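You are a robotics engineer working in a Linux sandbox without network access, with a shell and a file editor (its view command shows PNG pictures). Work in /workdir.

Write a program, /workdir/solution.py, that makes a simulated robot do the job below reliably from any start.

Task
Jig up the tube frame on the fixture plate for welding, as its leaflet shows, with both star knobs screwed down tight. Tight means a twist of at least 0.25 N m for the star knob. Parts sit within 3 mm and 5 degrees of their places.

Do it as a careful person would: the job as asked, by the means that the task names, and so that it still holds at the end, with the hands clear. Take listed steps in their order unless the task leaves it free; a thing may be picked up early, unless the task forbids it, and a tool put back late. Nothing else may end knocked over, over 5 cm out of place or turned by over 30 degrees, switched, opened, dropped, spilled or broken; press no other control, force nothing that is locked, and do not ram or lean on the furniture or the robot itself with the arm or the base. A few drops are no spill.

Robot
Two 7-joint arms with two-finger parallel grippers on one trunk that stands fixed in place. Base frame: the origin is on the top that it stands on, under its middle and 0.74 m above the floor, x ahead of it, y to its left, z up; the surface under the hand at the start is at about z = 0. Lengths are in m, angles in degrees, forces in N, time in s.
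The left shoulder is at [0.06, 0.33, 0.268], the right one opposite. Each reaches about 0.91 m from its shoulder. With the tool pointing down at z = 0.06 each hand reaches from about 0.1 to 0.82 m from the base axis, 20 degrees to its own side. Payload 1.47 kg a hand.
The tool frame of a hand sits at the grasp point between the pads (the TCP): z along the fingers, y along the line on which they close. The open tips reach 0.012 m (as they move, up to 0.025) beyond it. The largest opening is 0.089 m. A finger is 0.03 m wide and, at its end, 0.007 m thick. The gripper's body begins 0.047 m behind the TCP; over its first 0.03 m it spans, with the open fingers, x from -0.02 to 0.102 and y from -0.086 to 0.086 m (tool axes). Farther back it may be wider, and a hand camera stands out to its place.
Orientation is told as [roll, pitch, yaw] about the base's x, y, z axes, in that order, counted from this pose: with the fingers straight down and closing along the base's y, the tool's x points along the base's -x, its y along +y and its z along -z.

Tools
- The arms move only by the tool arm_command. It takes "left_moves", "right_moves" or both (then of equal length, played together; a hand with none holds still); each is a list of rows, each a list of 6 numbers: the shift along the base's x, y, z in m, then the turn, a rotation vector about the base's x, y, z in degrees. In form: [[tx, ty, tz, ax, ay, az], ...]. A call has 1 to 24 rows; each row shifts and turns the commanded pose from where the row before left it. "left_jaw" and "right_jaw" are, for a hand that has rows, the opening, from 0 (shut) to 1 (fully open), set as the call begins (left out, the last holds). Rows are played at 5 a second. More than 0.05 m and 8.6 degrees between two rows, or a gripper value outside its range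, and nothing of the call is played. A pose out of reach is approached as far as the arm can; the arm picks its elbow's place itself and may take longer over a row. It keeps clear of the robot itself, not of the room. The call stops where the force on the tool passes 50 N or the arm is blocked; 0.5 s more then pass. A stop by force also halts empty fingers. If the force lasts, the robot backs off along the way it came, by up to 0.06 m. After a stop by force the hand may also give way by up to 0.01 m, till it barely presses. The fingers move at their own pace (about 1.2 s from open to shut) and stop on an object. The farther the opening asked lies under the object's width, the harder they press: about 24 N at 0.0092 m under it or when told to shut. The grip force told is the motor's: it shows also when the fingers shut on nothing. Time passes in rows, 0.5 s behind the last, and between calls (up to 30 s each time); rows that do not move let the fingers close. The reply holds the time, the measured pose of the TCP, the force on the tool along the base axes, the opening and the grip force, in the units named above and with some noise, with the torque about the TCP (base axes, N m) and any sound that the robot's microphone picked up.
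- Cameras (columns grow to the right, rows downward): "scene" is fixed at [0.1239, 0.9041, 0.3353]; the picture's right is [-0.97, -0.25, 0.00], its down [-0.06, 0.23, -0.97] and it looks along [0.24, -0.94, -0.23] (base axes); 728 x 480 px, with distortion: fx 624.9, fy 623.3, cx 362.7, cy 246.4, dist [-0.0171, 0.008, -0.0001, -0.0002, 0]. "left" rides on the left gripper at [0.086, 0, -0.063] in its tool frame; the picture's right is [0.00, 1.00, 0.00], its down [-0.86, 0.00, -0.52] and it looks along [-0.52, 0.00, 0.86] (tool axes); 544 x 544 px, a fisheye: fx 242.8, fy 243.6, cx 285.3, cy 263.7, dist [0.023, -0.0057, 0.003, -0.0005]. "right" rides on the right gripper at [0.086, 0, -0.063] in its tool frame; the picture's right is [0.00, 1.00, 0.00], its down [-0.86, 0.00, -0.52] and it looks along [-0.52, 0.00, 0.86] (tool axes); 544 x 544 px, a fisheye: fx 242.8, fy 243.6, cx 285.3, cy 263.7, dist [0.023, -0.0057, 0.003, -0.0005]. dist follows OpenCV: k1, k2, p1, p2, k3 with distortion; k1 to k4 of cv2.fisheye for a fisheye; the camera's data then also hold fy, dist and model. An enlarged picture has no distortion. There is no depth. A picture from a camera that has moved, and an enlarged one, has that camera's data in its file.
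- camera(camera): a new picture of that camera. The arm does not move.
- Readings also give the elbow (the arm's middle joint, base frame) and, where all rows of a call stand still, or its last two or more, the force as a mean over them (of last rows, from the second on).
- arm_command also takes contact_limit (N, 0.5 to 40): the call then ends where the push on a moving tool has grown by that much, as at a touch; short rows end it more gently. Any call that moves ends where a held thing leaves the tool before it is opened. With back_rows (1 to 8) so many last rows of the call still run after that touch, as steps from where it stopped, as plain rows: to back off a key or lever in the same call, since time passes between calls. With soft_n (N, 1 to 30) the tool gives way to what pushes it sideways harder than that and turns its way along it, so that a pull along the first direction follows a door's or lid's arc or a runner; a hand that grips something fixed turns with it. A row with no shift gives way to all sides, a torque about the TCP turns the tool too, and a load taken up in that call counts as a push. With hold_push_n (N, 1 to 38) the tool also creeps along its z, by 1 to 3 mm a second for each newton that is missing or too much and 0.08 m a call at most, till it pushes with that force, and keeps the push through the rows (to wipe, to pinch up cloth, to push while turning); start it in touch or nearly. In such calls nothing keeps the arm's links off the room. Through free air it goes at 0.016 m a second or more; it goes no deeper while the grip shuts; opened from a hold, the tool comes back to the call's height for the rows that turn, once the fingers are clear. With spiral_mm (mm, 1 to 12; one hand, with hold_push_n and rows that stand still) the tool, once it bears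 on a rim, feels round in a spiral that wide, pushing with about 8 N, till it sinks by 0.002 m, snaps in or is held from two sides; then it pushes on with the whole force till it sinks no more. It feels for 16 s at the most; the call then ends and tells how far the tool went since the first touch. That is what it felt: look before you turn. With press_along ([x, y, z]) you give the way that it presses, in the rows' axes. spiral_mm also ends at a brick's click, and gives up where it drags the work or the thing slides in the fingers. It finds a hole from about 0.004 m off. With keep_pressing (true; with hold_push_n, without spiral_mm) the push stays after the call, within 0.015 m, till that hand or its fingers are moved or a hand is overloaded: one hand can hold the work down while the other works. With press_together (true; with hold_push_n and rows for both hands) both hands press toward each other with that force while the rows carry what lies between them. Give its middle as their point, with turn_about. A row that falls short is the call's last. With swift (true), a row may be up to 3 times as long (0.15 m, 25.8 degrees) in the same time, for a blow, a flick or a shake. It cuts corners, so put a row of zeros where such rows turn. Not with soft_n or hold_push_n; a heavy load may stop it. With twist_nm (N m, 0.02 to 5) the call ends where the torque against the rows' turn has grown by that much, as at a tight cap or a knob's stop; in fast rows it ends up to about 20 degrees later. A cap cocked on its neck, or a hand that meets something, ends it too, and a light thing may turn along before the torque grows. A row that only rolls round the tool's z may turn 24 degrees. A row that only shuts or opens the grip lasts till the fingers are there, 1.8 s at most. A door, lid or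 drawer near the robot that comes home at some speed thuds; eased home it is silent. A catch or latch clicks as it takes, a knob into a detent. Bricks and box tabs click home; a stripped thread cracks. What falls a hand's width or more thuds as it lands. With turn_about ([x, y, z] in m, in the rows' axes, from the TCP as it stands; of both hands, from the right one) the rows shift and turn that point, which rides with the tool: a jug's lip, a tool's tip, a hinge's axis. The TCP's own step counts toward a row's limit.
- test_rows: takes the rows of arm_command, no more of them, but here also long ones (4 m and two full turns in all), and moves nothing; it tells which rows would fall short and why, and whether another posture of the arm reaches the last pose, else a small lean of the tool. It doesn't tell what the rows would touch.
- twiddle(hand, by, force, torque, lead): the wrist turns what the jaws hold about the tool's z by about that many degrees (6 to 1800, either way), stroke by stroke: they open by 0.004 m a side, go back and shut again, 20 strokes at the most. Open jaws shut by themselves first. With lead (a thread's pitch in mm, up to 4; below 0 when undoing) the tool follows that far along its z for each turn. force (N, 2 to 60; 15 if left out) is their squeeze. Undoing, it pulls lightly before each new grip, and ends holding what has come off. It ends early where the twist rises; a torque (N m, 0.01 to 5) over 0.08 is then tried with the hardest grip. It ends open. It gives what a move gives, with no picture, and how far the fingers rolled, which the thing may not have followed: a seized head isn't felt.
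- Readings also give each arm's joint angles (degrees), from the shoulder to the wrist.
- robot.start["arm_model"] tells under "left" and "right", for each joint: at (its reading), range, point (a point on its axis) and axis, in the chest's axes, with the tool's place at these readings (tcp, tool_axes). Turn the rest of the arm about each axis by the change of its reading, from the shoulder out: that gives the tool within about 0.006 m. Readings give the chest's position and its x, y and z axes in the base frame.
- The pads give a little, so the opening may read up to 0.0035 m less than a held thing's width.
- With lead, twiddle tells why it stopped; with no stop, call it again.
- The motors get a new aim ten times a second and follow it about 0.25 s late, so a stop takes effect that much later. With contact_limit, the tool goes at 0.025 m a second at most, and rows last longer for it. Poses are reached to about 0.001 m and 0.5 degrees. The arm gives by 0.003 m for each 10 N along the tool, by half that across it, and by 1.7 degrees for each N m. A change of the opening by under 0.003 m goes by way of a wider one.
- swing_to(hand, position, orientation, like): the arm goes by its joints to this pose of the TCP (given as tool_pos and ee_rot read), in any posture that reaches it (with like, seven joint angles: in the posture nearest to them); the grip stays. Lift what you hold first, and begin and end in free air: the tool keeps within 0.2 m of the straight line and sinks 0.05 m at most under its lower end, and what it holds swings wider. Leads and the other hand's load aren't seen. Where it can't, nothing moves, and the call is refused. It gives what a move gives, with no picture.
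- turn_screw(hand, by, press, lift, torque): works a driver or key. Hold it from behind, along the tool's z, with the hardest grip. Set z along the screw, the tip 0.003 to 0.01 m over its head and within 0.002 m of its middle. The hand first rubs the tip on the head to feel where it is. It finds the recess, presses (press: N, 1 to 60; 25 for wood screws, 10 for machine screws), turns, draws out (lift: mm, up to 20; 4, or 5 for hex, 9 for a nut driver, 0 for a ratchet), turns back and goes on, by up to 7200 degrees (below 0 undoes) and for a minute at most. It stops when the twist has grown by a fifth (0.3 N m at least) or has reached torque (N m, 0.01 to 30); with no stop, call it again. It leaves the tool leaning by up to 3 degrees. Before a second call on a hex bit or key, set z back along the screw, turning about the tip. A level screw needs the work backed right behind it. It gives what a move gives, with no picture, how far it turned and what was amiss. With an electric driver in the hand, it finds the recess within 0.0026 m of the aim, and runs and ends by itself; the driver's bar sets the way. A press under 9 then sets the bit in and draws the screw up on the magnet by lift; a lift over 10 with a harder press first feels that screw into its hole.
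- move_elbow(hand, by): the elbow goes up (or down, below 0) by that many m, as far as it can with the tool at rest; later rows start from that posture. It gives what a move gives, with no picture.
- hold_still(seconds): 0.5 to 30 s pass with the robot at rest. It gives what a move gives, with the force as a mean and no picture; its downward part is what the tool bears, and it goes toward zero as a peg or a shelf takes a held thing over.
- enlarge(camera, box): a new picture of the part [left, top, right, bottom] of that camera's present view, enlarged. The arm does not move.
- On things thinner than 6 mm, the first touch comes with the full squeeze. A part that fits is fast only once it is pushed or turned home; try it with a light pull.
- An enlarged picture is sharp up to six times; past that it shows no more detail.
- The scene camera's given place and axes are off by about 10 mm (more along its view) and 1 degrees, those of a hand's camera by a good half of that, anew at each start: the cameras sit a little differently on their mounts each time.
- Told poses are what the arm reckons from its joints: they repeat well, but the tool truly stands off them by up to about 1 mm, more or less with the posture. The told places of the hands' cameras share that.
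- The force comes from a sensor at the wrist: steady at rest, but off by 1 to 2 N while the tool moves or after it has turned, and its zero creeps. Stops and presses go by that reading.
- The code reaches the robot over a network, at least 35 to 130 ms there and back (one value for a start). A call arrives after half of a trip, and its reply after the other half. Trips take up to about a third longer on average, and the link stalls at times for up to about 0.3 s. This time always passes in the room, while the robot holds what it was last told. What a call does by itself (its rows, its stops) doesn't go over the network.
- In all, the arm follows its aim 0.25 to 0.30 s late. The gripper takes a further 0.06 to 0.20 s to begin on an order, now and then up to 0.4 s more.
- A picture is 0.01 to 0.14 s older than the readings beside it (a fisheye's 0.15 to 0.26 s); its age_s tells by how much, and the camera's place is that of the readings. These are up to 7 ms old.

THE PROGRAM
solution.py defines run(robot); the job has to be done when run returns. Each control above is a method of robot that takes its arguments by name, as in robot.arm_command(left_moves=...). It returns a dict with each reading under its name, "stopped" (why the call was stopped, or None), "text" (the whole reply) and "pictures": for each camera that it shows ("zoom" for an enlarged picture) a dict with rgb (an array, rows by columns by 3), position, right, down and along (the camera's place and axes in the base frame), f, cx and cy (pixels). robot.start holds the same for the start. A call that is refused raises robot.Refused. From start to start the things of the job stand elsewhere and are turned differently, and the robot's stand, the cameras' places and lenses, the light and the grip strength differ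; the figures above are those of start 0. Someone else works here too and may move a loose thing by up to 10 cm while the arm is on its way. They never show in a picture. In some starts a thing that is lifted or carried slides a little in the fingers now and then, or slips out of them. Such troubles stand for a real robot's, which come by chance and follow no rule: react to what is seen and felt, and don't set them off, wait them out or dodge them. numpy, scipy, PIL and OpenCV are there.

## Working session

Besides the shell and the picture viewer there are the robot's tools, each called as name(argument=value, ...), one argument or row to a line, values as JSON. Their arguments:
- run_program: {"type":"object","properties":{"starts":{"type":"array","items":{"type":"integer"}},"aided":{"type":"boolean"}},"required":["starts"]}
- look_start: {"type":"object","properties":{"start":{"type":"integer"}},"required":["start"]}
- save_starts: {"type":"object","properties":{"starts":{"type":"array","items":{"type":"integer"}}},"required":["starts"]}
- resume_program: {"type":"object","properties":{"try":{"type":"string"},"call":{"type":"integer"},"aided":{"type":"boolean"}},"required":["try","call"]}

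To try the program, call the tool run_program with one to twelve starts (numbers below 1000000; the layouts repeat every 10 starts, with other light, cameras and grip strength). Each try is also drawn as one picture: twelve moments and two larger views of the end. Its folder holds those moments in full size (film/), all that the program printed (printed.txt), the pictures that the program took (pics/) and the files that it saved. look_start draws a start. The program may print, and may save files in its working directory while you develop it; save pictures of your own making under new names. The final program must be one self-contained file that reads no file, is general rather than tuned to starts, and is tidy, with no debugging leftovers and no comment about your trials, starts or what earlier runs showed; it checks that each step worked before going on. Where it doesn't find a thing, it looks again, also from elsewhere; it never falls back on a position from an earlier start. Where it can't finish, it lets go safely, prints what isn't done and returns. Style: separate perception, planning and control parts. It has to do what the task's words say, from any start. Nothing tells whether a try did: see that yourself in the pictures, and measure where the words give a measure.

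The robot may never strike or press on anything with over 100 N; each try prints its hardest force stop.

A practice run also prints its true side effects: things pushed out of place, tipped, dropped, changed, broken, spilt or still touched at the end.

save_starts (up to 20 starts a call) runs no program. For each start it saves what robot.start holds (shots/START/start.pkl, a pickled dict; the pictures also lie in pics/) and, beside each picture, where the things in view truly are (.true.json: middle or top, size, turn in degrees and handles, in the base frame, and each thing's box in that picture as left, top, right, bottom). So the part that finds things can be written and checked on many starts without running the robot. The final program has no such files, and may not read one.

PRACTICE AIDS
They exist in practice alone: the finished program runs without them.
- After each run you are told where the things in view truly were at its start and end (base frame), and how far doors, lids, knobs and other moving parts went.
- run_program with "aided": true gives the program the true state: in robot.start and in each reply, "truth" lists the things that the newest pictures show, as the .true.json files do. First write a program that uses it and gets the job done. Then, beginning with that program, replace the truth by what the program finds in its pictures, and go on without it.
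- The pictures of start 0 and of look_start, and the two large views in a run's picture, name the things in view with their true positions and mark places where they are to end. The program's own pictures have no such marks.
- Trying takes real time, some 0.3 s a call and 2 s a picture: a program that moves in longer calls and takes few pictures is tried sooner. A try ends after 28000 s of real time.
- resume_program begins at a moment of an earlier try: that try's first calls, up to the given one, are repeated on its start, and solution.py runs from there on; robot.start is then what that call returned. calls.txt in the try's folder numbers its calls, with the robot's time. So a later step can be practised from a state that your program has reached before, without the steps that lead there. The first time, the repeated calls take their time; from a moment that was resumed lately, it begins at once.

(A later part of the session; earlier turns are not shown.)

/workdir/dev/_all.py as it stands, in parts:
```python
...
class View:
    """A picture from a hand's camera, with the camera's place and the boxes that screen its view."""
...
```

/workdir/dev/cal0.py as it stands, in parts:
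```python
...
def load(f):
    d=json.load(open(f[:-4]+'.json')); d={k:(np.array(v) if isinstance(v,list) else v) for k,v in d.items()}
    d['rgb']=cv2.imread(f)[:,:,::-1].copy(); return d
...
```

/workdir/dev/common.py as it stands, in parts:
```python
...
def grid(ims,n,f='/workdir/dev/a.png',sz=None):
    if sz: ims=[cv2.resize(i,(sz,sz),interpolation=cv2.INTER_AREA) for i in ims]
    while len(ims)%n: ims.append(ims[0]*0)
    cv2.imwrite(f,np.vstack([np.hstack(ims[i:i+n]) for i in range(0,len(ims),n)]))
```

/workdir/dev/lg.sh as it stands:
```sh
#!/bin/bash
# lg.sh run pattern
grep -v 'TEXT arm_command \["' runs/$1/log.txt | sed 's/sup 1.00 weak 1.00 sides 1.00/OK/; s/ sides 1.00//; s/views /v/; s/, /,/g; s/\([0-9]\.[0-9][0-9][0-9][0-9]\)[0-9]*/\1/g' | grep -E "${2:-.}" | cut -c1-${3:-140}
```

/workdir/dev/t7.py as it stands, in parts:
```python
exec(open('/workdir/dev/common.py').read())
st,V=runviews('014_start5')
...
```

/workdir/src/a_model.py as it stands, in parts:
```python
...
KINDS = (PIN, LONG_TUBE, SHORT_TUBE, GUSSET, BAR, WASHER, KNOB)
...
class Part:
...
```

run_program(
  starts=[11,12,13,16,17,18,19,20],
  aided=true,
)

```text
start 11: the program ran to its end; ended at 945 s after 743 calls; force stops 0; side effects: none; picture: runs/015_start11/film.png
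truly, at the start (base frame, m): stop pin middle [0.227, -0.19, 0.029], turned -90.0 degrees; stop pin middle [0.227, -0.242, 0.029], turned -90.0 degrees; stop pin middle [0.227, -0.294, 0.029], turned -90.0 degrees; stop pin middle [0.279, -0.19, 0.029], turned -90.0 degrees; stop pin middle [0.279, -0.242, 0.029], turned -90.0 degrees; stop pin middle [0.279, -0.294, 0.029], turned -90.0 degrees; long tube middle [0.301, 0.207, 0.01], turned 8.0 degrees; short tube middle [0.331, 0.316, 0.01], turned -2.0 degrees; corner gusset middle [0.373, -0.202, 0.016], turned -90.0 degrees; clamp bar middle [0.439, -0.29, 0.006], turned -6.0 degrees; clamp washer middle [0.334, -0.21, 0.014], turned -90.0 degrees; long tube middle [0.317, 0.258, 0.01], turned 0.0 degrees; short tube middle [0.292, 0.354, 0.01], turned 0.0 degrees; corner gusset middle [0.373, -0.282, 0.016], turned -90.0 degrees; clamp bar middle [0.504, -0.261, 0.006], turned -3.0 degrees; clamp washer middle [0.334, -0.272, 0.014], turned -90.0 degrees
truly, at the end (base frame, m): stop pin middle [0.427, 0.09, 0.039], turned -89.0 degrees; stop pin middle [0.232, -0.26, 0.036], turned -177.0 degrees; stop pin middle [0.227, -0.295, 0.029], turned -90.0 degrees; stop pin middle [0.327, 0.14, 0.039], turned -101.0 degrees; stop pin middle [0.315, -0.185, 0.032], turned -4.0 degrees; stop pin middle [0.227, 0.09, 0.039], turned -90.0 degrees; long tube middle [0.249, 0.014, 0.044], turned -90.0 degrees; short tube middle [0.314, 0.099, 0.044], turned -39.0 degrees; corner gusset middle [0.325, -0.154, 0.018], turned -17.0 degrees; clamp bar middle [0.433, -0.271, 0.006], turned -4.0 degrees; clamp washer middle [0.317, -0.214, 0.012], turned -84.0 degrees; long tube middle [0.405, 0.015, 0.044], turned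 90.0 degrees; short tube middle [0.3, 0.282, 0.01], turned -26.0 degrees; corner gusset middle [0.398, -0.153, 0.007], turned 10.0 degrees; clamp bar middle [0.38, -0.177, 0.03], turned -161.0 degrees; clamp washer middle [0.334, -0.272, 0.014], turned -90.0 degrees

start 12: the program ran to its end; ended at 609 s after 472 calls; force stops 0; side effects: none; picture: runs/015_start12/film.png
truly, at the start (base frame, m): stop pin middle [0.227, -0.19, 0.029], turned -90.0 degrees; stop pin middle [0.227, -0.242, 0.029], turned -90.0 degrees; stop pin middle [0.227, -0.294, 0.029], turned -90.0 degrees; stop pin middle [0.279, -0.19, 0.029], turned -90.0 degrees; stop pin middle [0.279, -0.242, 0.029], turned -90.0 degrees; stop pin middle [0.279, -0.294, 0.029], turned -90.0 degrees; long tube middle [0.285, 0.214, 0.01], turned -5.0 degrees; short tube middle [0.248, 0.311, 0.01], turned 4.0 degrees; corner gusset middle [0.373, -0.202, 0.016], turned -90.0 degrees; clamp bar middle [0.445, -0.294, 0.006], turned 0.0 degrees; clamp washer middle [0.334, -0.21, 0.014], turned -90.0 degrees; long tube middle [0.319, 0.263, 0.01], turned -2.0 degrees; short tube middle [0.269, 0.357, 0.01], turned 1.0 degrees; corner gusset middle [0.373, -0.282, 0.016], turned -90.0 degrees; clamp bar middle [0.498, -0.249, 0.006], turned -6.0 degrees; clamp washer middle [0.334, -0.272, 0.014], turned -90.0 degrees
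truly, at the end (base frame, m): stop pin middle [0.427, 0.09, 0.039], turned -88.0 degrees; stop pin middle [0.427, -0.06, 0.039], turned -88.0 degrees; stop pin middle [0.327, -0.11, 0.039], turned -87.0 degrees; stop pin middle [0.327, 0.14, 0.039], turned -89.0 degrees; stop pin middle [0.227, 0.09, 0.039], turned -94.0 degrees; stop pin middle [0.227, -0.06, 0.039], turned -89.0 degrees; long tube middle [0.249, 0.015, 0.044], turned -90.0 degrees; short tube middle [0.326, -0.088, 0.044], turned -1.0 degrees; corner gusset middle [0.377, -0.06, 0.038], turned 45.0 degrees; clamp bar middle [0.327, -0.034, 0.06], turned 90.0 degrees; clamp washer middle [0.323, 0.044, 0.036], turned -157.0 degrees; long tube middle [0.405, 0.014, 0.044], turned 90.0 degrees; short tube middle [0.327, 0.118, 0.044], turned 180.0 degrees; corner gusset middle [0.277, 0.09, 0.038], turned -135.0 degrees; clamp bar middle [0.327, 0.064, 0.06], turned -90.0 degrees; clamp washer middle [0.338, -0.084, 0.066], turned -15.0 degrees

start 13: the program ran to its end; ended at 447 s after 404 calls; force stops 0; side effects: none; picture: runs/015_start13/film.png
truly, at the start (base frame, m): stop pin middle [0.227, -0.19, 0.029], turned -90.0 degrees; stop pin middle [0.227, -0.242, 0.029], turned -90.0 degrees; stop pin middle [0.227, -0.294, 0.029], turned -90.0 degrees; stop pin middle [0.279, -0.19, 0.029], turned -90.0 degrees; stop pin middle [0.279, -0.242, 0.029], turned -90.0 degrees; stop pin middle [0.279, -0.294, 0.029], turned -90.0 degrees; long tube middle [0.329, 0.193, 0.01], turned 0.0 degrees; short tube middle [0.341, 0.31, 0.01], turned 3.0 degrees; corner gusset middle [0.373, -0.202, 0.016], turned -90.0 degrees; clamp bar middle [0.44, -0.288, 0.006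], turned 2.0 degrees; clamp washer middle [0.334, -0.21, 0.014], turned -90.0 degrees; long tube middle [0.323, 0.236, 0.01], turned 0.0 degrees; short tube middle [0.258, 0.366, 0.01], turned 0.0 degrees; corner gusset middle [0.373, -0.282, 0.016], turned -90.0 degrees; clamp bar middle [0.495, -0.274, 0.006], turned -7.0 degrees; clamp washer middle [0.334, -0.272, 0.014], turned -90.0 degrees
truly, at the end (base frame, m): stop pin middle [0.267, -0.237, 0.038], turned 98.0 degrees; stop pin middle [0.226, -0.243, 0.029], turned -90.0 degrees; stop pin middle [0.227, -0.294, 0.029], turned -90.0 degrees; stop pin middle [0.325, 0.117, 0.057], turned -90.0 degrees; stop pin middle [0.258, -0.172, 0.047], turned -46.0 degrees; stop pin middle [0.279, -0.294, 0.029], turned -90.0 degrees; long tube middle [0.358, 0.205, 0.01], turned 1.0 degrees; short tube middle [0.337, 0.179, 0.01], turned -2.0 degrees; corner gusset middle [0.33, -0.154, 0.01], turned -5.0 degrees; clamp bar middle [0.44, -0.287, 0.006], turned 3.0 degrees; clamp washer middle [0.334, -0.21, 0.014], turned -90.0 degrees; long tube middle [0.323, 0.236, 0.01], turned 0.0 degrees; short tube middle [0.277, 0.313, 0.01], turned 0.0 degrees; corner gusset middle [0.367, -0.156, 0.015], turned -7.0 degrees; clamp bar middle [0.388, -0.129, 0.04], turned -24.0 degrees; clamp washer middle [0.334, -0.272, 0.014], turned -90.0 degrees

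start 16: the program ran to its end; ended at 419 s after 380 calls; force stops 0; side effects: none; picture: runs/015_start16/film.png
truly, at the start (base frame, m): stop pin middle [0.227, -0.19, 0.029], turned -90.0 degrees; stop pin middle [0.227, -0.242, 0.029], turned -90.0 degrees; stop pin middle [0.227, -0.294, 0.029], turned -90.0 degrees; stop pin middle [0.279, -0.19, 0.029], turned -90.0 degrees; stop pin middle [0.279, -0.242, 0.029], turned -90.0 degrees; stop pin middle [0.279, -0.294, 0.029], turned -90.0 degrees; long tube middle [0.274, 0.213, 0.01], turned -3.0 degrees; short tube middle [0.317, 0.309, 0.01], turned 3.0 degrees; corner gusset middle [0.373, -0.202, 0.016], turned -90.0 degrees; clamp bar middle [0.441, -0.269, 0.006], turned 2.0 degrees; clamp washer middle [0.334, -0.21, 0.014], turned -90.0 degrees; long tube middle [0.317, 0.258, 0.01], turned 0.0 degrees; short tube middle [0.32, 0.349, 0.01], turned 0.0 degrees; corner gusset middle [0.373, -0.282, 0.016], turned -90.0 degrees; clamp bar middle [0.503, -0.289, 0.006], turned 1.0 degrees; clamp washer middle [0.334, -0.272, 0.014], turned -90.0 degrees
truly, at the end (base frame, m): stop pin middle [0.427, 0.09, 0.039], turned -90.0 degrees; stop pin middle [0.411, -0.076, 0.057], turned -90.0 degrees; stop pin middle [0.246, -0.26, 0.047], turned -79.0 degrees; stop pin middle [0.327, 0.14, 0.039], turned -101.0 degrees; stop pin middle [0.25, -0.05, 0.057], turned -91.0 degrees; stop pin middle [0.255, -0.184, 0.047], turned -90.0 degrees; long tube middle [0.194, 0.232, 0.01], turned 3.0 degrees; short tube middle [0.324, 0.206, 0.01], turned 19.0 degrees; corner gusset middle [0.374, -0.099, 0.038], turned -24.0 degrees; clamp bar middle [0.318, -0.18, 0.035], turned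 -90.0 degrees; clamp washer middle [0.317, -0.234, 0.013], turned 22.0 degrees; long tube middle [0.317, 0.259, 0.01], turned 1.0 degrees; short tube middle [0.276, 0.253, 0.03], turned -47.0 degrees; corner gusset middle [0.296, 0.042, 0.038], turned -144.0 degrees; clamp bar middle [0.484, -0.264, 0.006], turned 1.0 degrees; clamp washer middle [0.334, -0.272, 0.014], turned -90.0 degrees

start 17: the program ran to its end; ended at 577 s after 473 calls; force stops 0; side effects: none; picture: runs/015_start17/film.png
truly, at the start (base frame, m): stop pin middle [0.227, -0.19, 0.029], turned -90.0 degrees; stop pin middle [0.227, -0.242, 0.029], turned -90.0 degrees; stop pin middle [0.227, -0.294, 0.029], turned -90.0 degrees; stop pin middle [0.279, -0.19, 0.029], turned -90.0 degrees; stop pin middle [0.279, -0.242, 0.029], turned -90.0 degrees; stop pin middle [0.279, -0.294, 0.029], turned -90.0 degrees; long tube middle [0.191, 0.193, 0.01], turned 0.0 degrees; short tube middle [0.246, 0.31, 0.01], turned -5.0 degrees; corner gusset middle [0.373, -0.202, 0.016], turned -90.0 degrees; clamp bar middle [0.444, -0.258, 0.006], turned 1.0 degrees; clamp washer middle [0.334, -0.21, 0.014], turned -90.0 degrees; long tube middle [0.282, 0.258, 0.01], turned -4.0 degrees; short tube middle [0.306, 0.359, 0.01], turned -1.0 degrees; corner gusset middle [0.373, -0.282, 0.016], turned -90.0 degrees; clamp bar middle [0.505, -0.294, 0.006], turned 0.0 degrees; clamp washer middle [0.334, -0.272, 0.014], turned -90.0 degrees
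truly, at the end (base frame, m): stop pin middle [0.427, 0.09, 0.039], turned -90.0 degrees; stop pin middle [0.427, -0.06, 0.039], turned -89.0 degrees; stop pin middle [0.327, -0.11, 0.039], turned -90.0 degrees; stop pin middle [0.327, 0.14, 0.039], turned -90.0 degrees; stop pin middle [0.227, 0.09, 0.039], turned -90.0 degrees; stop pin middle [0.227, -0.06, 0.039], turned -90.0 degrees; long tube middle [0.249, 0.015, 0.044], turned -90.0 degrees; short tube middle [0.328, -0.088, 0.044], turned -2.0 degrees; corner gusset middle [0.377, -0.061, 0.038], turned 44.0 degrees; clamp bar middle [0.327, 0.066, 0.06], turned 90.0 degrees; clamp washer middle [0.371, -0.165, 0.006], turned 65.0 degrees; long tube middle [0.405, 0.015, 0.044], turned 90.0 degrees; short tube middle [0.326, 0.118, 0.044], turned 179.0 degrees; corner gusset middle [0.277, 0.091, 0.038], turned -135.0 degrees; clamp bar middle [0.328, -0.034, 0.06], turned -90.0 degrees; clamp washer middle [0.324, -0.172, 0.012], turned 106.0 degrees

start 18: the program ran to its end; ended at 754 s after 589 calls; force stops 0; side effects: none; picture: runs/015_start18/film.png
truly, at the start (base frame, m): stop pin middle [0.227, -0.19, 0.029], turned -90.0 degrees; stop pin middle [0.227, -0.242, 0.029], turned -90.0 degrees; stop pin middle [0.227, -0.294, 0.029], turned -90.0 degrees; stop pin middle [0.279, -0.19, 0.029], turned -90.0 degrees; stop pin middle [0.279, -0.242, 0.029], turned -90.0 degrees; stop pin middle [0.279, -0.294, 0.029], turned -90.0 degrees; long tube middle [0.292, 0.212, 0.01], turned -3.0 degrees; short tube middle [0.264, 0.301, 0.01], turned -4.0 degrees; corner gusset middle [0.373, -0.202, 0.016], turned -90.0 degrees; clamp bar middle [0.445, -0.26, 0.006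], turned -3.0 degrees; clamp washer middle [0.334, -0.21, 0.014], turned -90.0 degrees; long tube middle [0.317, 0.258, 0.01], turned 0.0 degrees; short tube middle [0.268, 0.359, 0.01], turned 3.0 degrees; corner gusset middle [0.373, -0.282, 0.016], turned -90.0 degrees; clamp bar middle [0.498, -0.252, 0.006], turned 6.0 degrees; clamp washer middle [0.334, -0.272, 0.014], turned -90.0 degrees
truly, at the end (base frame, m): stop pin middle [0.427, 0.09, 0.039], turned -85.0 degrees; stop pin middle [0.427, -0.06, 0.039], turned -89.0 degrees; stop pin middle [0.327, -0.11, 0.039], turned -87.0 degrees; stop pin middle [0.327, 0.14, 0.039], turned -90.0 degrees; stop pin middle [0.227, 0.09, 0.039], turned -90.0 degrees; stop pin middle [0.227, -0.06, 0.039], turned -90.0 degrees; long tube middle [0.405, 0.015, 0.044], turned 90.0 degrees; short tube middle [0.327, -0.088, 0.044], turned -4.0 degrees; corner gusset middle [0.377, -0.061, 0.038], turned 45.0 degrees; clamp bar middle [0.327, 0.065, 0.054], turned -90.0 degrees; clamp washer middle [0.358, 0.025, 0.036], turned -70.0 degrees; long tube middle [0.317, 0.258, 0.01], turned 0.0 degrees; short tube middle [0.327, 0.118, 0.044], turned 179.0 degrees; corner gusset middle [0.274, 0.092, 0.038], turned -136.0 degrees; clamp bar middle [0.327, -0.034, 0.051], turned 90.0 degrees; clamp washer middle [0.33, -0.177, 0.014], turned -72.0 degrees

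start 19: the program ran to its end; ended at 471 s after 493 calls; force stops 0; side effects: none; picture: runs/015_start19/film.png
truly, at the start (base frame, m): stop pin middle [0.227, -0.19, 0.029], turned -90.0 degrees; stop pin middle [0.227, -0.242, 0.029], turned -90.0 degrees; stop pin middle [0.227, -0.294, 0.029], turned -90.0 degrees; stop pin middle [0.279, -0.19, 0.029], turned -90.0 degrees; stop pin middle [0.279, -0.242, 0.029], turned -90.0 degrees; stop pin middle [0.279, -0.294, 0.029], turned -90.0 degrees; long tube middle [0.311, 0.214, 0.01], turned 2.0 degrees; short tube middle [0.214, 0.306, 0.01], turned 1.0 degrees; corner gusset middle [0.373, -0.202, 0.016], turned -90.0 degrees; clamp bar middle [0.445, -0.222, 0.006], turned 3.0 degrees; clamp washer middle [0.334, -0.21, 0.014], turned -90.0 degrees; long tube middle [0.3, 0.259, 0.01], turned -1.0 degrees; short tube middle [0.292, 0.359, 0.01], turned -2.0 degrees; corner gusset middle [0.373, -0.282, 0.016], turned -90.0 degrees; clamp bar middle [0.501, -0.21, 0.006], turned 5.0 degrees; clamp washer middle [0.334, -0.272, 0.014], turned -90.0 degrees
truly, at the end (base frame, m): stop pin middle [0.297, -0.15, 0.012], turned -88.0 degrees; stop pin middle [0.311, -0.085, 0.047], turned 111.0 degrees; stop pin middle [0.329, -0.175, 0.025], turned 87.0 degrees; stop pin middle [0.301, 0.068, 0.047], turned -168.0 degrees; stop pin middle [0.36, -0.157, 0.015], turned -21.0 degrees; stop pin middle [0.255, -0.169, 0.036], turned 178.0 degrees; long tube middle [0.276, 0.105, 0.044], turned 46.0 degrees; short tube middle [0.246, 0.295, 0.01], turned 0.0 degrees; corner gusset middle [0.344, -0.101, 0.038], turned -126.0 degrees; clamp bar middle [0.442, -0.224, 0.006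], turned 9.0 degrees; clamp washer middle [0.337, -0.224, 0.014], turned -98.0 degrees; long tube middle [0.384, 0.082, 0.044], turned 74.0 degrees; short tube middle [0.291, 0.233, 0.01], turned 42.0 degrees; corner gusset middle [0.373, -0.282, 0.016], turned -90.0 degrees; clamp bar middle [0.434, -0.141, 0.039], turned 4.0 degrees; clamp washer middle [0.334, -0.272, 0.014], turned -90.0 degrees

start 20: the program ran to its end; ended at 459 s after 479 calls; force stops 0; side effects: none; picture: runs/015_start20/film.png
truly, at the start (base frame, m): stop pin middle [0.227, -0.19, 0.029], turned -90.0 degrees; stop pin middle [0.227, -0.242, 0.029], turned -90.0 degrees; stop pin middle [0.227, -0.294, 0.029], turned -90.0 degrees; stop pin middle [0.279, -0.19, 0.029], turned -90.0 degrees; stop pin middle [0.279, -0.242, 0.029], turned -90.0 degrees; stop pin middle [0.279, -0.294, 0.029], turned -90.0 degrees; long tube middle [0.309, 0.207, 0.01], turned 7.0 degrees; short tube middle [0.27, 0.313, 0.01], turned 0.0 degrees; corner gusset middle [0.373, -0.202, 0.016], turned -90.0 degrees; clamp bar middle [0.441, -0.27, 0.006], turned -1.0 degrees; clamp washer middle [0.334, -0.21, 0.014], turned -90.0 degrees; long tube middle [0.305, 0.259, 0.01], turned -1.0 degrees; short tube middle [0.292, 0.354, 0.01], turned 0.0 degrees; corner gusset middle [0.373, -0.282, 0.016], turned -90.0 degrees; clamp bar middle [0.498, -0.279, 0.006], turned 8.0 degrees; clamp washer middle [0.334, -0.267, 0.014], turned -92.0 degrees
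truly, at the end (base frame, m): stop pin middle [0.314, -0.066, 0.057], turned -85.0 degrees; stop pin middle [0.353, -0.154, 0.012], turned -90.0 degrees; stop pin middle [0.253, -0.248, 0.047], turned -77.0 degrees; stop pin middle [0.292, -0.105, 0.057], turned -89.0 degrees; stop pin middle [0.245, -0.062, 0.047], turned -1.0 degrees; stop pin middle [0.248, -0.156, 0.039], turned -119.0 degrees; long tube middle [0.28, 0.132, 0.044], turned 13.0 degrees; short tube middle [0.307, 0.012, 0.044], turned 8.0 degrees; corner gusset middle [0.411, -0.211, 0.007], turned -94.0 degrees; clamp bar middle [0.4, -0.072, 0.04], turned -1.0 degrees; clamp washer middle [0.346, -0.038, 0.039], turned 14.0 degrees; long tube middle [0.366, 0.102, 0.044], turned 9.0 degrees; short tube middle [0.297, 0.271, 0.01], turned 25.0 degrees; corner gusset middle [0.373, -0.282, 0.016], turned -90.0 degrees; clamp bar middle [0.436, -0.201, 0.025], turned 1.0 degrees; clamp washer middle [0.334, -0.267, 0.014], turned -92.0 degrees
```

```bash
cd /workdir; for s in 11 12 13 16 17 18 19 20; do echo == $s; dev/lg.sh 015_start$s "K0|MISHAP|DROP|UNWIND|Trace|Error" 400 | sed -E 's/\[[-0-9. ]+\] \[\(/[(/; s/; the commanded.*//; s/\),\(.*//' | cut -d' ' -f3- | cut -c1-130; done
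```

```text
== 11
K0 8
MISHAP the right arm did not get through: stopped in row 8 (right hand): the held thing left the tool
DROP natural stop pin [406.3,-202.2] [([0.315,-0.184,0.033],-5.0,132
MISHAP the right arm did not get through: stopped in row 8 (right hand): the held thing left the tool
DROP natural stop pin [368.3,-216.4] [([0.315,-0.184,0.033],-5.0,132
MISHAP the fingers met something on their way to the stop pin
DROP natural stop pin [357.0,-392.2] [([0.227,-0.295,0.029],-90.0,0
MISHAP the fingers met something on their way to the stop pin
DROP natural stop pin [356.9,-391.9] [([0.227,-0.295,0.029],-90.0,0
MISHAP the fingers met something on their way to the stop pin
DROP natural stop pin [356.9,-392.3] [([0.227,-0.295,0.029],-90.0,0
MISHAP the fingers met something on their way to the stop pin
DROP natural stop pin [356.8,-392.1] [([0.227,-0.295,0.029],-90.0,0
MISHAP the fingers met something on their way to the stop pin
DROP natural stop pin [357.6,-393.3] [([0.227,-0.295,0.029],-90.0,0
MISHAP the fingers met something on their way to the stop pin
DROP natural stop pin [356.6,-391.8] [([0.227,-0.295,0.029],-90.0,0
MISHAP the fingers met something on their way to the stop pin
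DROP natural stop pin [356.8,-394.0] [([0.227,-0.295,0.029],-90.0,0
MISHAP the fingers met something on their way to the stop pin
DROP natural stop pin [355.7,-393.4] [([0.227,-0.295,0.029],-90.0,0
MISHAP the fingers met something on their way to the stop pin
DROP natural stop pin [356.2,-391.9] [([0.227,-0.295,0.029],-90.0,0
DROP made short tube [333.1,-27.7] [([0.314,0.099,0.044],-39.0,90
DROP made short tube [359.5,235.1] [([0.3,0.282,0.01],-26.0,90
DROP made corner gusset [436.8,-262.6] [([0.326,-0.158,0.018],-28.0,103
DROP made corner gusset [398.0,-296.5] [([0.325,-0.154,0.018],-17.0,90
DROP made clamp bar [469.1,-380.9] [([0.433,-0.271,0.006],-4.0,0
DROP made clamp bar [428.0,-265.7] [([0.38,-0.177,0.03],-161.0,166
MISHAP the clamp washer is not where it was
MISHAP the clamp washer is not where it was
DROP made star knob [548.2,73.0] [0.408 0.108 0.03 ] []
UNWIND [ 158.1  -31.3 -120.   100.9  -29.6   65.5 -117.7]
MISHAP the fingers met something on their way to the star knob
== 12
K0 14
UNWIND [ 148.7  -17.4 -110.3  127.7  -21.8   48.8 -128.1]
UNWIND [ 141.3  -65.2  -82.5  129.6  -65.8   79.9 -134.7]
DROP made clamp washer [299.8,6.8] [([0.323,0.044,0.036],-157.0,180
DROP made clamp washer [299.6,-121.5] [([0.338,-0.084,0.066],-15.0,90
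DROP made star knob [506.8,101.8] [0.394 0.093 0.03 ] []
DROP made star knob [397.7,65.5] [0.412 0.17  0.03 ] []
== 13
K0 0
DROP made stop pin [468.5,84.1] [([0.325,0.117,0.057],-90.0,0
DROP made stop pin [467.7,-106.5] [([0.259,-0.176,0.037],-75.0,90
DROP made stop pin [397.4,-158.8] [([0.258,-0.172,0.047],-46.0,0
MISHAP the fingers met something on their way to the stop pin
MISHAP the fingers met something on their way to the stop pin
MISHAP the fingers met something on their way to the stop pin
MISHAP the fingers met something on their way to the long tube
MISHAP the long tube is not where it was
DROP made short tube [305.6,108.2] [([0.337,0.179,0.01],-2.0,0
DROP made short tube [339.5,295.3] [([0.277,0.313,0.01],0.0,90
DROP made corner gusset [506.3,-151.8] [([0.33,-0.157,0.011],-11.0,27
DROP made corner gusset [386.4,-244.7] [([0.33,-0.154,0.01],-5.0,23
DROP made clamp bar [480.2,-378.5] [([0.44,-0.287,0.006],3.0,0
DROP made clamp bar [383.4,-235.3] [([0.388,-0.126,0.04],-22.0,0
MISHAP the fingers met something on their way to the clamp washer
MISHAP the fingers met something on their way to the clamp washer
DROP made star knob [403.8,-62.7] [0.338 0.08  0.03 ] []
DROP made star knob [482.9,12.6] [0.397 0.149 0.03 ] []
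== 16
K0 2
DROP made stop pin [387.2,-79.0] [([0.25,-0.05,0.057],-91.0,0
DROP made stop pin [567.5,-117.2] [([0.411,-0.076,0.057],-90.0,0
DROP made stop pin [388.9,-204.3] [([0.255,-0.184,0.047],-90.0,0
DROP made stop pin [393.6,-324.2] [([0.246,-0.26,0.047],-79.0,0
MISHAP the fingers met something on their way to the long tube
MISHAP the long tube is not where it was
DROP made short tube [255.0,49.0] [([0.324,0.206,0.01],19.0,90
DROP made short tube [311.0,212.4] [([0.324,0.206,0.01],19.0,90
DROP made corner gusset [494.3,-199.4] [([0.374,-0.099,0.038],-24.0,180
DROP made corner gusset [296.8,-72.5] [([0.296,0.042,0.038],-144.0,0
DROP made clamp bar [448.0,-230.6] [([0.32,-0.179,0.035],-90.0,98
DROP made clamp bar [516.4,-368.7] [([0.484,-0.264,0.006],1.0,0
MISHAP the right arm did not get through: None
Traceback (most recent call last):
recent call last):
== 17
K0 14
UNWIND [ 160.9  -18.9 -115.7  125.   -23.4   49.6  149.8]
UNWIND [ 140.8  -61.9  -83.5  130.2  -64.1   76.9 -135.6]
DROP made clamp washer [300.4,-131.0] [([0.371,-0.165,0.006],65.0,180
DROP made clamp washer [299.2,-152.3] [([0.324,-0.172,0.012],106.0,151
DROP made star knob [368.5,-13.2] [0.359 0.115 0.03 ] []
DROP made star knob [539.8,74.1] [0.488 0.217 0.03 ] []
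== 18
K0 14
UNWIND [ 143.8  -18.6 -105.6  129.3  -24.3   47.2 -126.5]
MISHAP the long tube is not where it was
DROP natural long tube [349.3,242.8] [([0.317,0.258,0.01],0.0,0
MISHAP the fingers met something on their way to the long tube
DROP natural long tube [343.5,139.6] [([0.372,0.191,0.01],-3.0,0
MISHAP the fingers met something on their way to the long tube
DROP natural long tube [343.2,139.5] [([0.372,0.191,0.01],-3.0,0
MISHAP the fingers met something on their way to the long tube
DROP natural long tube [515.0,130.2] [([0.372,0.191,0.01],-3.0,0
UNWIND [ 141.3  -64.6  -82.7  129.8  -65.7   79.5 -134.4]
DROP made clamp washer [300.1,-46.0] [([0.358,0.025,0.036],-70.0,180
DROP made clamp washer [301.7,-180.3] [([0.33,-0.177,0.014],-72.0,0
DROP natural star knob [548.3,49.6] [0.409 0.084 0.03 ] []
DROP made star knob [380.8,-76.4] [0.374 0.05  0.03 ] []
== 19
K0 0
DROP made stop pin [457.5,-0.3] [([0.301,0.068,0.047],-168.0,90
DROP made stop pin [435.2,-154.5] [([0.296,-0.149,0.013],-93.0,90
DROP made stop pin [407.8,-217.3] [([0.296,-0.149,0.013],-93.0,90
DROP made stop pin [567.3,-118.5] [([0.31,-0.083,0.047],110.0,90
DROP made stop pin [394.8,-234.7] [([0.255,-0.169,0.036],178.0,92
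DROP made stop pin [444.4,-233.4] [([0.297,-0.15,0.012],-88.0,90
DROP made long tube [397.0,100.1] [([0.276,0.105,0.044],46.0,0
DROP made long tube [491.0,76.2] [([0.384,0.082,0.044],74.0,0
DROP made short tube [423.8,138.6] [([0.247,0.293,0.01],-1.0,90
DROP made short tube [413.4,214.6] [([0.291,0.233,0.01],42.0,180
MISHAP the fingers met something on their way to the corner gusset
DROP made corner gusset [389.6,-205.7] [([0.344,-0.101,0.038],-126.0,180
DROP made clamp bar [494.4,-340.0] [([0.442,-0.224,0.006],9.0,0
DROP made clamp bar [481.8,-256.7] [([0.434,-0.141,0.039],4.0,14
MISHAP the fingers met something on their way to the clamp washer
MISHAP the fingers met something on their way to the clamp washer
DROP made star knob [365.8,-8.4] [0.367 0.111 0.03 ] []
DROP made star knob [572.3,126.9] [0.513 0.27  0.03 ] []
== 20
K0 0
DROP made stop pin [442.8,-107.9] [([0.292,-0.105,0.057],-89.0,0
DROP made stop pin [487.0,-82.2] [([0.314,-0.066,0.057],-85.0,0
DROP made stop pin [378.6,-21.5] [([0.245,-0.062,0.047],-1.0,90
DROP made stop pin [450.4,-225.4] [([0.343,-0.18,0.025],-147.0,115
DROP made stop pin [384.0,-174.9] [([0.248,-0.156,0.039],-119.0,68
DROP made stop pin [396.6,-323.3] [([0.253,-0.248,0.047],-77.0,0
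DROP made long tube [419.8,74.3] [([0.282,0.125,0.044],6.0,0
DROP made long tube [497.1,80.6] [([0.366,0.102,0.044],9.0,90
DROP made short tube [461.2,-85.7] [([0.307,0.012,0.044],8.0,180
DROP made short tube [442.5,205.4] [([0.297,0.271,0.01],25.0,90
MISHAP the corner gusset is not where it was
MISHAP the corner gusset is not where it was
DROP made clamp bar [378.8,-175.9] [([0.4,-0.072,0.04],-1.0,0
DROP made clamp bar [480.3,-299.0] [([0.436,-0.201,0.025],1.0,13
MISHAP the fingers met something on their way to the clamp washer
DROP made clamp washer [469.6,-90.5] [([0.346,-0.038,0.039],14.0,165
UNWIND [ 136.6  -68.3  -78.3  115.6  -65.6   90.3 -105.5]
DROP made star knob [502.6,130.4] [0.393 0.119 0.03 ] []
DROP made star knob [419.4,84.3] [0.427 0.196 0.03 ] []
```

```bash
cd /workdir && for s in 18 13 16; do echo == $s;  dev/lg.sh 015_start$s "." 260 | sed -n '/STEP 6/,/STEP 8/p' | grep -v -E "survey right|DROP" | head -26; done; dev/lg.sh 015_start16 . 200 | tail -22 | head -14
```

```text
== 18
160 250 STEP 6 long tube
162 253 plan long tube [293.1,213.0,28.1,0.0,0.0,177.1] [250.7,16.1,62.8,0.0,0.0,89.9] clear [10.1,20.0] 0
165 260   before grasp ([0.32,2.22,-0.0],-0.03,0.0) sup 0.47 weak 0.39 v1 0.026
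165 260 MISHAP the long tube is not where it was
192 283 survey left [('ube',318,259,21),('ube',373,192,20),('ube',270,360,21),('ube',265,302,21),('nob',516,303,21),('nob',500,107,20)]
193 283 plan long tube [373.2,191.7,28.5,0.0,0.0,177.0] [250.7,16.1,62.8,0.0,0.0,89.9] clear [-0.3,20.0] 0
196 313   before grasp ([-0.02,-0.27,0.04],0.02,0.0) OK v1 0.0236
200 317   down [-0.3,0.1,7.7,-0.2,-0.0,-0.1] True [ 0.   0.5 -0.4]
200 317 MISHAP the fingers met something on their way to the long tube
228 341 survey left [('ube',318,260,20),('ube',265,302,20),('ube',270,360,21),('ube',373,192,20),('nob',516,303,20),('nob',500,106,19)]
229 341 plan long tube [373.1,191.6,27.6,0.0,0.0,177.0] [250.7,16.1,62.8,0.0,0.0,89.9] clear [-0.4,20.0] 0
232 365   before grasp ([-0.03,-0.22,0.5],0.0,0.0) OK v1 0.0236
236 369   down [0.2,-0.2,13.7,-0.0,-0.1,0.1] True [0.5 0.7 0.3]
236 369 MISHAP the fingers met something on their way to the long tube
264 394 survey left [('ube',318,260,20),('ube',265,302,20),('ube',373,192,20),('ube',269,360,21),('nob',516,303,21),('nob',500,107,20)]
264 394 STEP 7 long tube
265 394 plan long tube [373.0,191.9,28.2,-0.0,-0.0,-3.0] [405.7,15.8,62.8,0.0,0.0,89.9] clear [-0.1,20.0] 0
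267 418   before grasp ([0.04,-0.44,0.52],-0.02,0.0) OK v1 0.0236
270 420   down [-0.3,-0.4,22.4,-0.1,0.0,-0.1] True [-0.2  0.7  0. ]
270 420 MISHAP the fingers met something on their way to the long tube
297 441 survey left [('ube',318,260,21),('ube',265,302,21),('ube',270,360,21),('ube',373,192,21),('nob',516,303,21),('nob',500,107,20)]
298 441 plan long tube [373.2,192.0,28.5,-0.0,-0.0,-3.0] [405.7,15.8,62.8,0.0,0.0,89.9] clear [-0.1,20.0] 0
300 458   before grasp ([-0.16,-0.72,0.43],0.01,0.0) OK v1 0.0236
304 462   down [-0.1,0.1,-0.3,-0.1,0.2,-0.2] False [-0.1  0.5  0. ]
309 469   in hand ([-0.87,-0.53,0.56],0.08,0.93) sup 0.98 weak 0.93 sides 0.75 v1
309 469   local plate [-0.32 -0.12  0.03] (0.04,0.11) sup 0.97 weak 0.97 v0
== 13
147 211 STEP 6 long tube
149 213 plan long tube [328.2,193.6,30.1,0.0,-0.0,179.9] [247.9,15.8,63.6,0.0,0.0,90.1] clear [1.7,20.0] 0
152 221   before grasp ([-0.32,-0.08,-0.44],0.14,0.0) OK v1 0.0247
156 225   down [-0.2,0.1,15.4,-0.1,0.0,0.1] True [-0.1  0.1  0.9]
156 225 MISHAP the fingers met something on their way to the long tube
158 227 STEP 7 long tube
159 227 plan long tube [328.2,193.6,30.1,0.0,-0.0,179.9] [402.9,16.0,63.6,0.0,0.0,270.1] clear [1.7,20.0] 0
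161 230   before grasp ([-4.02,0.49,0.0],0.87,0.01) sup 0.45 weak 0.38 v0 0.0247
161 230 MISHAP the long tube is not where it was
163 233 STEP 8 short tube
== 16
189 257 STEP 6 long tube
191 259 plan long tube [273.0,213.2,29.2,0.0,0.0,176.9] [248.3,14.5,63.7,0.0,0.0,90.0] clear [8.3,20.0] 0
194 266   before grasp ([-0.19,-0.64,0.05],-0.01,0.0) OK v1 0.026
198 270   down [0.4,-0.3,16.0,-0.3,-0.1,-0.3] True [0.3 0.2 0.4]
198 270 MISHAP the fingers met something on their way to the long tube
200 272 STEP 7 long tube
201 272 plan long tube [273.0,213.2,29.2,0.0,0.0,176.9] [403.3,14.6,63.7,0.0,0.0,270.0] clear [8.3,20.0] 0
203 275   before grasp ([-11.23,3.08,-0.2],-1.58,0.01) sup 0.42 weak 0.14 v0 0.026
203 275 MISHAP the long tube is not where it was
205 277 STEP 8 short tube
377 415   before grasp ([-0.08,-0.03,-0.0],0.0,0.0) sup 0.86 weak 0.75 v1 0.03
378 416 MOVE [338.9,-208.2,61.2,0.8,-0.1,-90.0] [333.2,-209.9,52.1,-0.0,0.0,-90.0] [ 4.5  0.7 20.2] [101.2 -71.2 -82.2 155.4 -75.9  76.  -13.7]
378 416 MISHAP the right arm did not get through: None
380 419 MOVE [333.9,-209.3,79.3,0.3,-0.1,-90.2] [338.1,-208.2,122.0,1.1,-0.2,-89.7] [ 0.7 -0.2  0.8] [ 99.9 -72.1 -78.  155.6 -72.1  78.6 -14.1]
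380 419 Traceback (most recent call last):
  File "solution.py",line 1258,in run
    job.take(arm,part,tr)
    ~~~~~~~~^^^^^^^^^^^^^^^
  File "solution.py",line 1056,in take
    arm.move(raised(take,kind.grip_depth + 0.01))
    ~~~~~~~~^^^^^^^^^^^^^^^^^^^^^^^^^^^^^^^^^^^^^^
  File "solution.py",line 888,in move
    raise Mishap(f"the {self.side} arm did not get through: {stopped}")
<run_path>.Mishap: the right arm did not get through: None
```

```bash
cd /workdir && dev/lg.sh 015_start11 "." 300 | sed -n '/STEP 3/,/STEP 4/p' | cut -c1-250 | head -30; for s in 11 12 17 18; do echo == $s; dev/lg.sh 015_start$s "STEP|in hand|inspect|pushed home" 330 | awk '/STEP/{printf "\n%s:",$4;next}{ $1="";$2=""; printf "%s |",$0}' | sed 's/in hand/H/; s/inspect/I/g; s/sup /s/g; s/ weak /w/g; s/stopped in row[^|]*//' | awk -F: '$1>5 && $1<14' | cut -c1-200; echo; done
```

```text
168 278 STEP 3 stop pin
169 278 plan stop pin [226.0,-293.8,57.4,0.0,0.0,-30.0] [426.4,-59.5,67.0,0.0,0.0,-30.0] clear [20.0,20.0] 0
171 282   before grasp ([-0.73,0.06,-0.01],-0.0,0.0) OK v1 0.031
175 286   down [1.0,-0.5,17.2,0.3,0.0,-0.1] True [-0.4 -0.3  0. ]
175 286 MISHAP the fingers met something on their way to the stop pin
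194 298 DROP natural stop pin [357.0,-392.2] [ 0.225 -0.293  0.03 ] [([0.227,-0.295,0.029],-90.0,0),([0.232,-0.259,0.036],-177.0,90)]
202 308 survey right [('pin',226,-294,53),('bar',502,-261,15),('set',372,-281,21),('her',333,-271,18),('set',372,-201,22),('her',333,-209,18),('bar',438,-289,14),('her',371,-519,16),('her',430,-507,13)]
203 308 plan stop pin [226.1,-293.9,56.9,0.0,0.0,-30.0] [426.4,-59.5,67.0,0.0,0.0,-30.0] clear [20.0,20.0] 0
205 327   before grasp ([-0.86,0.3,0.47],-0.0,0.0) OK v1 0.031
209 331   down [0.9,0.8,17.4,-0.1,-0.2,0.0] True [-0.4 -0.2  1. ]
209 331 MISHAP the fingers met something on their way to the stop pin
228 342 DROP natural stop pin [356.9,-391.9] [ 0.226 -0.292  0.03 ] [([0.227,-0.295,0.029],-90.0,0),([0.232,-0.259,0.036],-177.0,90)]
236 353 survey right [('pin',226,-294,53),('bar',438,-289,14),('bar',502,-261,15),('set',372,-281,22),('set',372,-201,22),('her',333,-271,17),('her',333,-209,18),('her',371,-519,16)]
237 353 plan stop pin [226.2,-293.9,57.0,0.0,0.0,-30.0] [426.4,-59.5,67.0,0.0,0.0,-30.0] clear [20.0,20.0] 0
239 373   before grasp ([-0.75,0.22,0.45],-0.0,0.0) OK v1 0.031
243 377   down [0.7,1.2,17.2,0.2,0.1,-0.3] True [0.3 0.3 0.9]
243 377 MISHAP the fingers met something on their way to the stop pin
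262 389 DROP natural stop pin [356.9,-392.3] [ 0.226 -0.293  0.03 ] [([0.227,-0.295,0.029],-90.0,0),([0.232,-0.259,0.036],-177.0,90)]
270 399 survey right [('pin',226,-294,53),('bar',438,-289,14),('set',372,-201,22),('set',372,-281,22),('her',333,-271,17),('her',333,-209,18),('bar',502,-261,15),('her',371,-519,16)]
270 399 STEP 4 stop pin
== 11
6:  H ([0.67,-1.37,0.12],-0.02,0.27) s0.96w0.93 v2 |  I ([1.09,-0.92,-0.02],-0.46,0.0) s0.99w0.98 v1 |
7:  H ([1.51,1.46,-0.12],-0.02,0.21) s0.96w0.86 v2 |  I ([0.08,0.69,-0.06],-0.22,0.0) OK v1 |
8:
9:
10:
11:
12:
13:

== 12
6:  H ([-1.08,0.76,-0.02],0.15,0.48) s0.93w0.79 v2 |  I ([0.16,0.07,0.16],-0.06,0.0) OK v1 |
7:  H ([-1.42,-1.22,-0.31],0.11,0.5) s0.95w0.87 v2 |  I ([-1.15,0.19,-0.02],-0.02,0.0) OK v1 |
8:  H ([0.33,-0.22,-0.16],-0.01,0.13) s0.95w0.86 v1 |  I ([-0.0,-0.43,-0.2],-0.04,0.0) s1.00w1.00 sides 0.50 v1 |
9:  H ([-3.13,-0.03,0.57],0.23,0.2) OK v1 |  I ([-0.0,0.38,0.08],0.16,0.0) s1.00w1.00 sides 0.50 v1 |
10:  H ([1.35,-0.27,-0.55],0.25,0.01) s1.00w1.00 sides 0.83 v1 |  I ([1.05,-0.22,-0.43],-0.24,0.0) OK v1 |  I ([0.98,0.15,-0.44],-0.12,0.0) s1.00w1.00 sides 0.33 v0 |
11:  H ([0.76,-0.68,0.23],0.26,0.62) s1.00w1.00 sides 0.83 v1 |  I ([0.31,-0.69,-0.99],0.06,0.0) OK v1 |  I ([-0.02,0.16,-0.38],0.09,0.0) s1.00w1.00 sides 0.33 v0 |
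12:  H ([-0.65,0.76,-0.43],0.17,0.26) OK v2 |  I ([0.96,-1.05,0.03],0.17,0.0) s0.97w0.93 sides 0.80 v1 |
13:  H ([0.97,0.97,-2.99],0.21,0.02) s1.00w0.98 v2 |  I ([0.67,-0.06,0.12],0.16,0.0) s0.98w0.93 sides 0.80 v1 |

== 17
6:  H ([1.11,-0.18,0.48],0.0,0.34) s0.99w0.98 sides 0.75 v1 |  I ([-0.38,-0.2,0.24],0.03,0.0) OK v1 |
7:  H ([-0.36,0.58,0.88],-0.06,0.8) s0.97w0.92 sides 0.75 v1 |  I ([0.27,-0.05,0.19],0.05,0.0) OK v1 |
8:  H ([-0.71,-1.07,-1.15],0.11,0.78) OK v2 |  I ([0.0,0.32,-0.14],-0.19,0.0) s1.00w1.00 sides 0.50 v1 |
9:  H ([0.16,1.08,1.12],0.07,0.17) s0.98w0.95 v2 |  I ([-0.0,0.14,-0.11],0.06,0.0) s0.92w0.91 sides 0.50 v1 |
10:  H ([-0.15,-0.91,-1.22],0.19,0.16) OK v1 |  I ([0.73,-1.22,-0.57],-0.05,0.0) OK v1 |  I ([0.43,0.05,-0.32],-0.76,0.0) s1.00w1.00 sides 0.50 v0 |
11:  H ([-0.27,-0.38,-0.68],-0.09,0.91) s1.00w1.00 sides 0.83 v1 |  I ([0.39,0.02,-1.15],0.4,0.0) s0.88w0.33 v1 |  I ([-8.31,1.14,-0.51],-0.46,0.01) s0.83w0.42 sides 0.67 v0 |
12:  H ([-1.06,0.55,0.64],0.21,0.45) s0.97w0.88 v1 |  pushed home [-1.0,0.7,0.4,0.0,0.1,0.2] [-0.1 0.2 -3.6] |  I ([-1.2,1.24,0.38],0.15,0.0) s1.00w1.00 sides 0.80 v1 |
13:  H ([0.96,0.17,0.09],-0.03,0.42) s0.95w0.83 v1 |  I ([0.77,0.94,0.0],0.1,0.0) s0.98w0.95 sides 0.80 v1 |

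== 18
6:
7:  H ([-0.87,-0.53,0.56],0.08,0.93) s0.98w0.93 sides 0.75 v1 |  I ([-0.61,0.1,0.39],-0.14,0.0) OK v1 |
8:  H ([0.15,0.3,0.67],-0.19,0.07) s0.98w0.96 v2 |  I ([0.88,-0.58,0.11],-0.23,0.0) s0.99w0.97 sides 0.75 v1 |
9:  H ([-2.61,-0.41,-0.0],-0.13,0.25) s0.92w0.86 sides 0.75 v0 |  I ([-0.18,-0.05,0.27],-0.02,0.0) s1.00w1.00 sides 0.75 v1 |
10:  H ([0.74,-0.03,-0.25],-0.06,0.52) s1.00w1.00 sides 0.83 v1 |  I ([-0.12,-0.58,-0.29],-0.27,0.0) OK v1 |  I ([0.73,0.74,-0.26],0.0,0.0) s1.00w1.00 sides 0.33 v0 |
11:  H ([0.26,-1.15,1.0],-0.1,0.27) s0.97w0.86 v1 |  I ([-1.25,-0.72,-1.26],0.47,0.0) s0.94w0.67 v1 |  I ([-3.83,0.97,-0.22],-0.39,0.01) s0.82w0.62 sides 0.67 v1 |
12:  H ([-0.54,0.58,0.61],-0.11,0.15) s0.98w0.90 v1 |  I ([1.69,-1.19,-0.7],0.23,0.01) s0.84w0.37 sides 0.80 v1 |
13:  H ([0.33,0.66,-0.68],-0.09,0.45) s0.98w0.93 v1 |  I ([3.51,0.95,-0.15],-0.57,0.01) s0.77w0.40 v1 |
```

```bash
cd /workdir && cat >> dev/common.py <<'E'
BY={k.name:k for k in KINDS}
def load_drop(f):
    d=pickle.load(open(f,'rb')); vs=[]
    for lens,png,cam,tool in d['views']:
        vs.append(View(dict(lens,rgb=cv2.imdecode(png,1)),cam,tool,0.0887))
    d['views']=vs; d['kind']=BY[d['kind']]
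    for k in ('loose','placed'): d[k]=[Part(BY[n],p) for n,p in d[k]]
    return d
def bgr(v): return v.image[:,:,::-1].clip(0,255).astype(np.uint8).copy()
E
cat > dev/t8.py <<'E'
exec(open('/workdir/dev/common.py').read())
fs=sys.argv[1:]
ims=[]
for f in fs:
    f=sorted(glob.glob(f'runs/015_start{f.split(":")[0]}/drop_{f.split(":")[1]}*'))[0]
    d=load_drop(f); z=[v for v in d['views'] if v.lens.get('model')!='fisheye']
    print(f,len(d['views']),len(z))
    for v in (z or d['views'])[:1]:
        im=bgr(v); cv2.putText(im,f[14:],(5,20),0,0.6,(0,255,255),2); ims.append(im)
grid(ims,4,sz=480)
E
python3 dev/t8.py 11:02 13:02 19:05 20:05 20:07 13:11 16:12 17:15 11:11 12:15 20:13 20:15
```

```text
runs/015_start11/drop_02_104.pkl 8 2
runs/015_start13/drop_02_120.pkl 8 2
runs/015_start19/drop_05_204.pkl 8 3
runs/015_start20/drop_05_204.pkl 8 3
runs/015_start20/drop_07_261.pkl 8 3
runs/015_start13/drop_11_276.pkl 8 2
runs/015_start16/drop_12_346.pkl 8 2
runs/015_start17/drop_15_415.pkl 8 2
runs/015_start11/drop_11_636.pkl 8 2
runs/015_start12/drop_15_414.pkl 8 2
runs/015_start20/drop_13_384.pkl 8 2
runs/015_start20/drop_15_419.pkl 8 2
```

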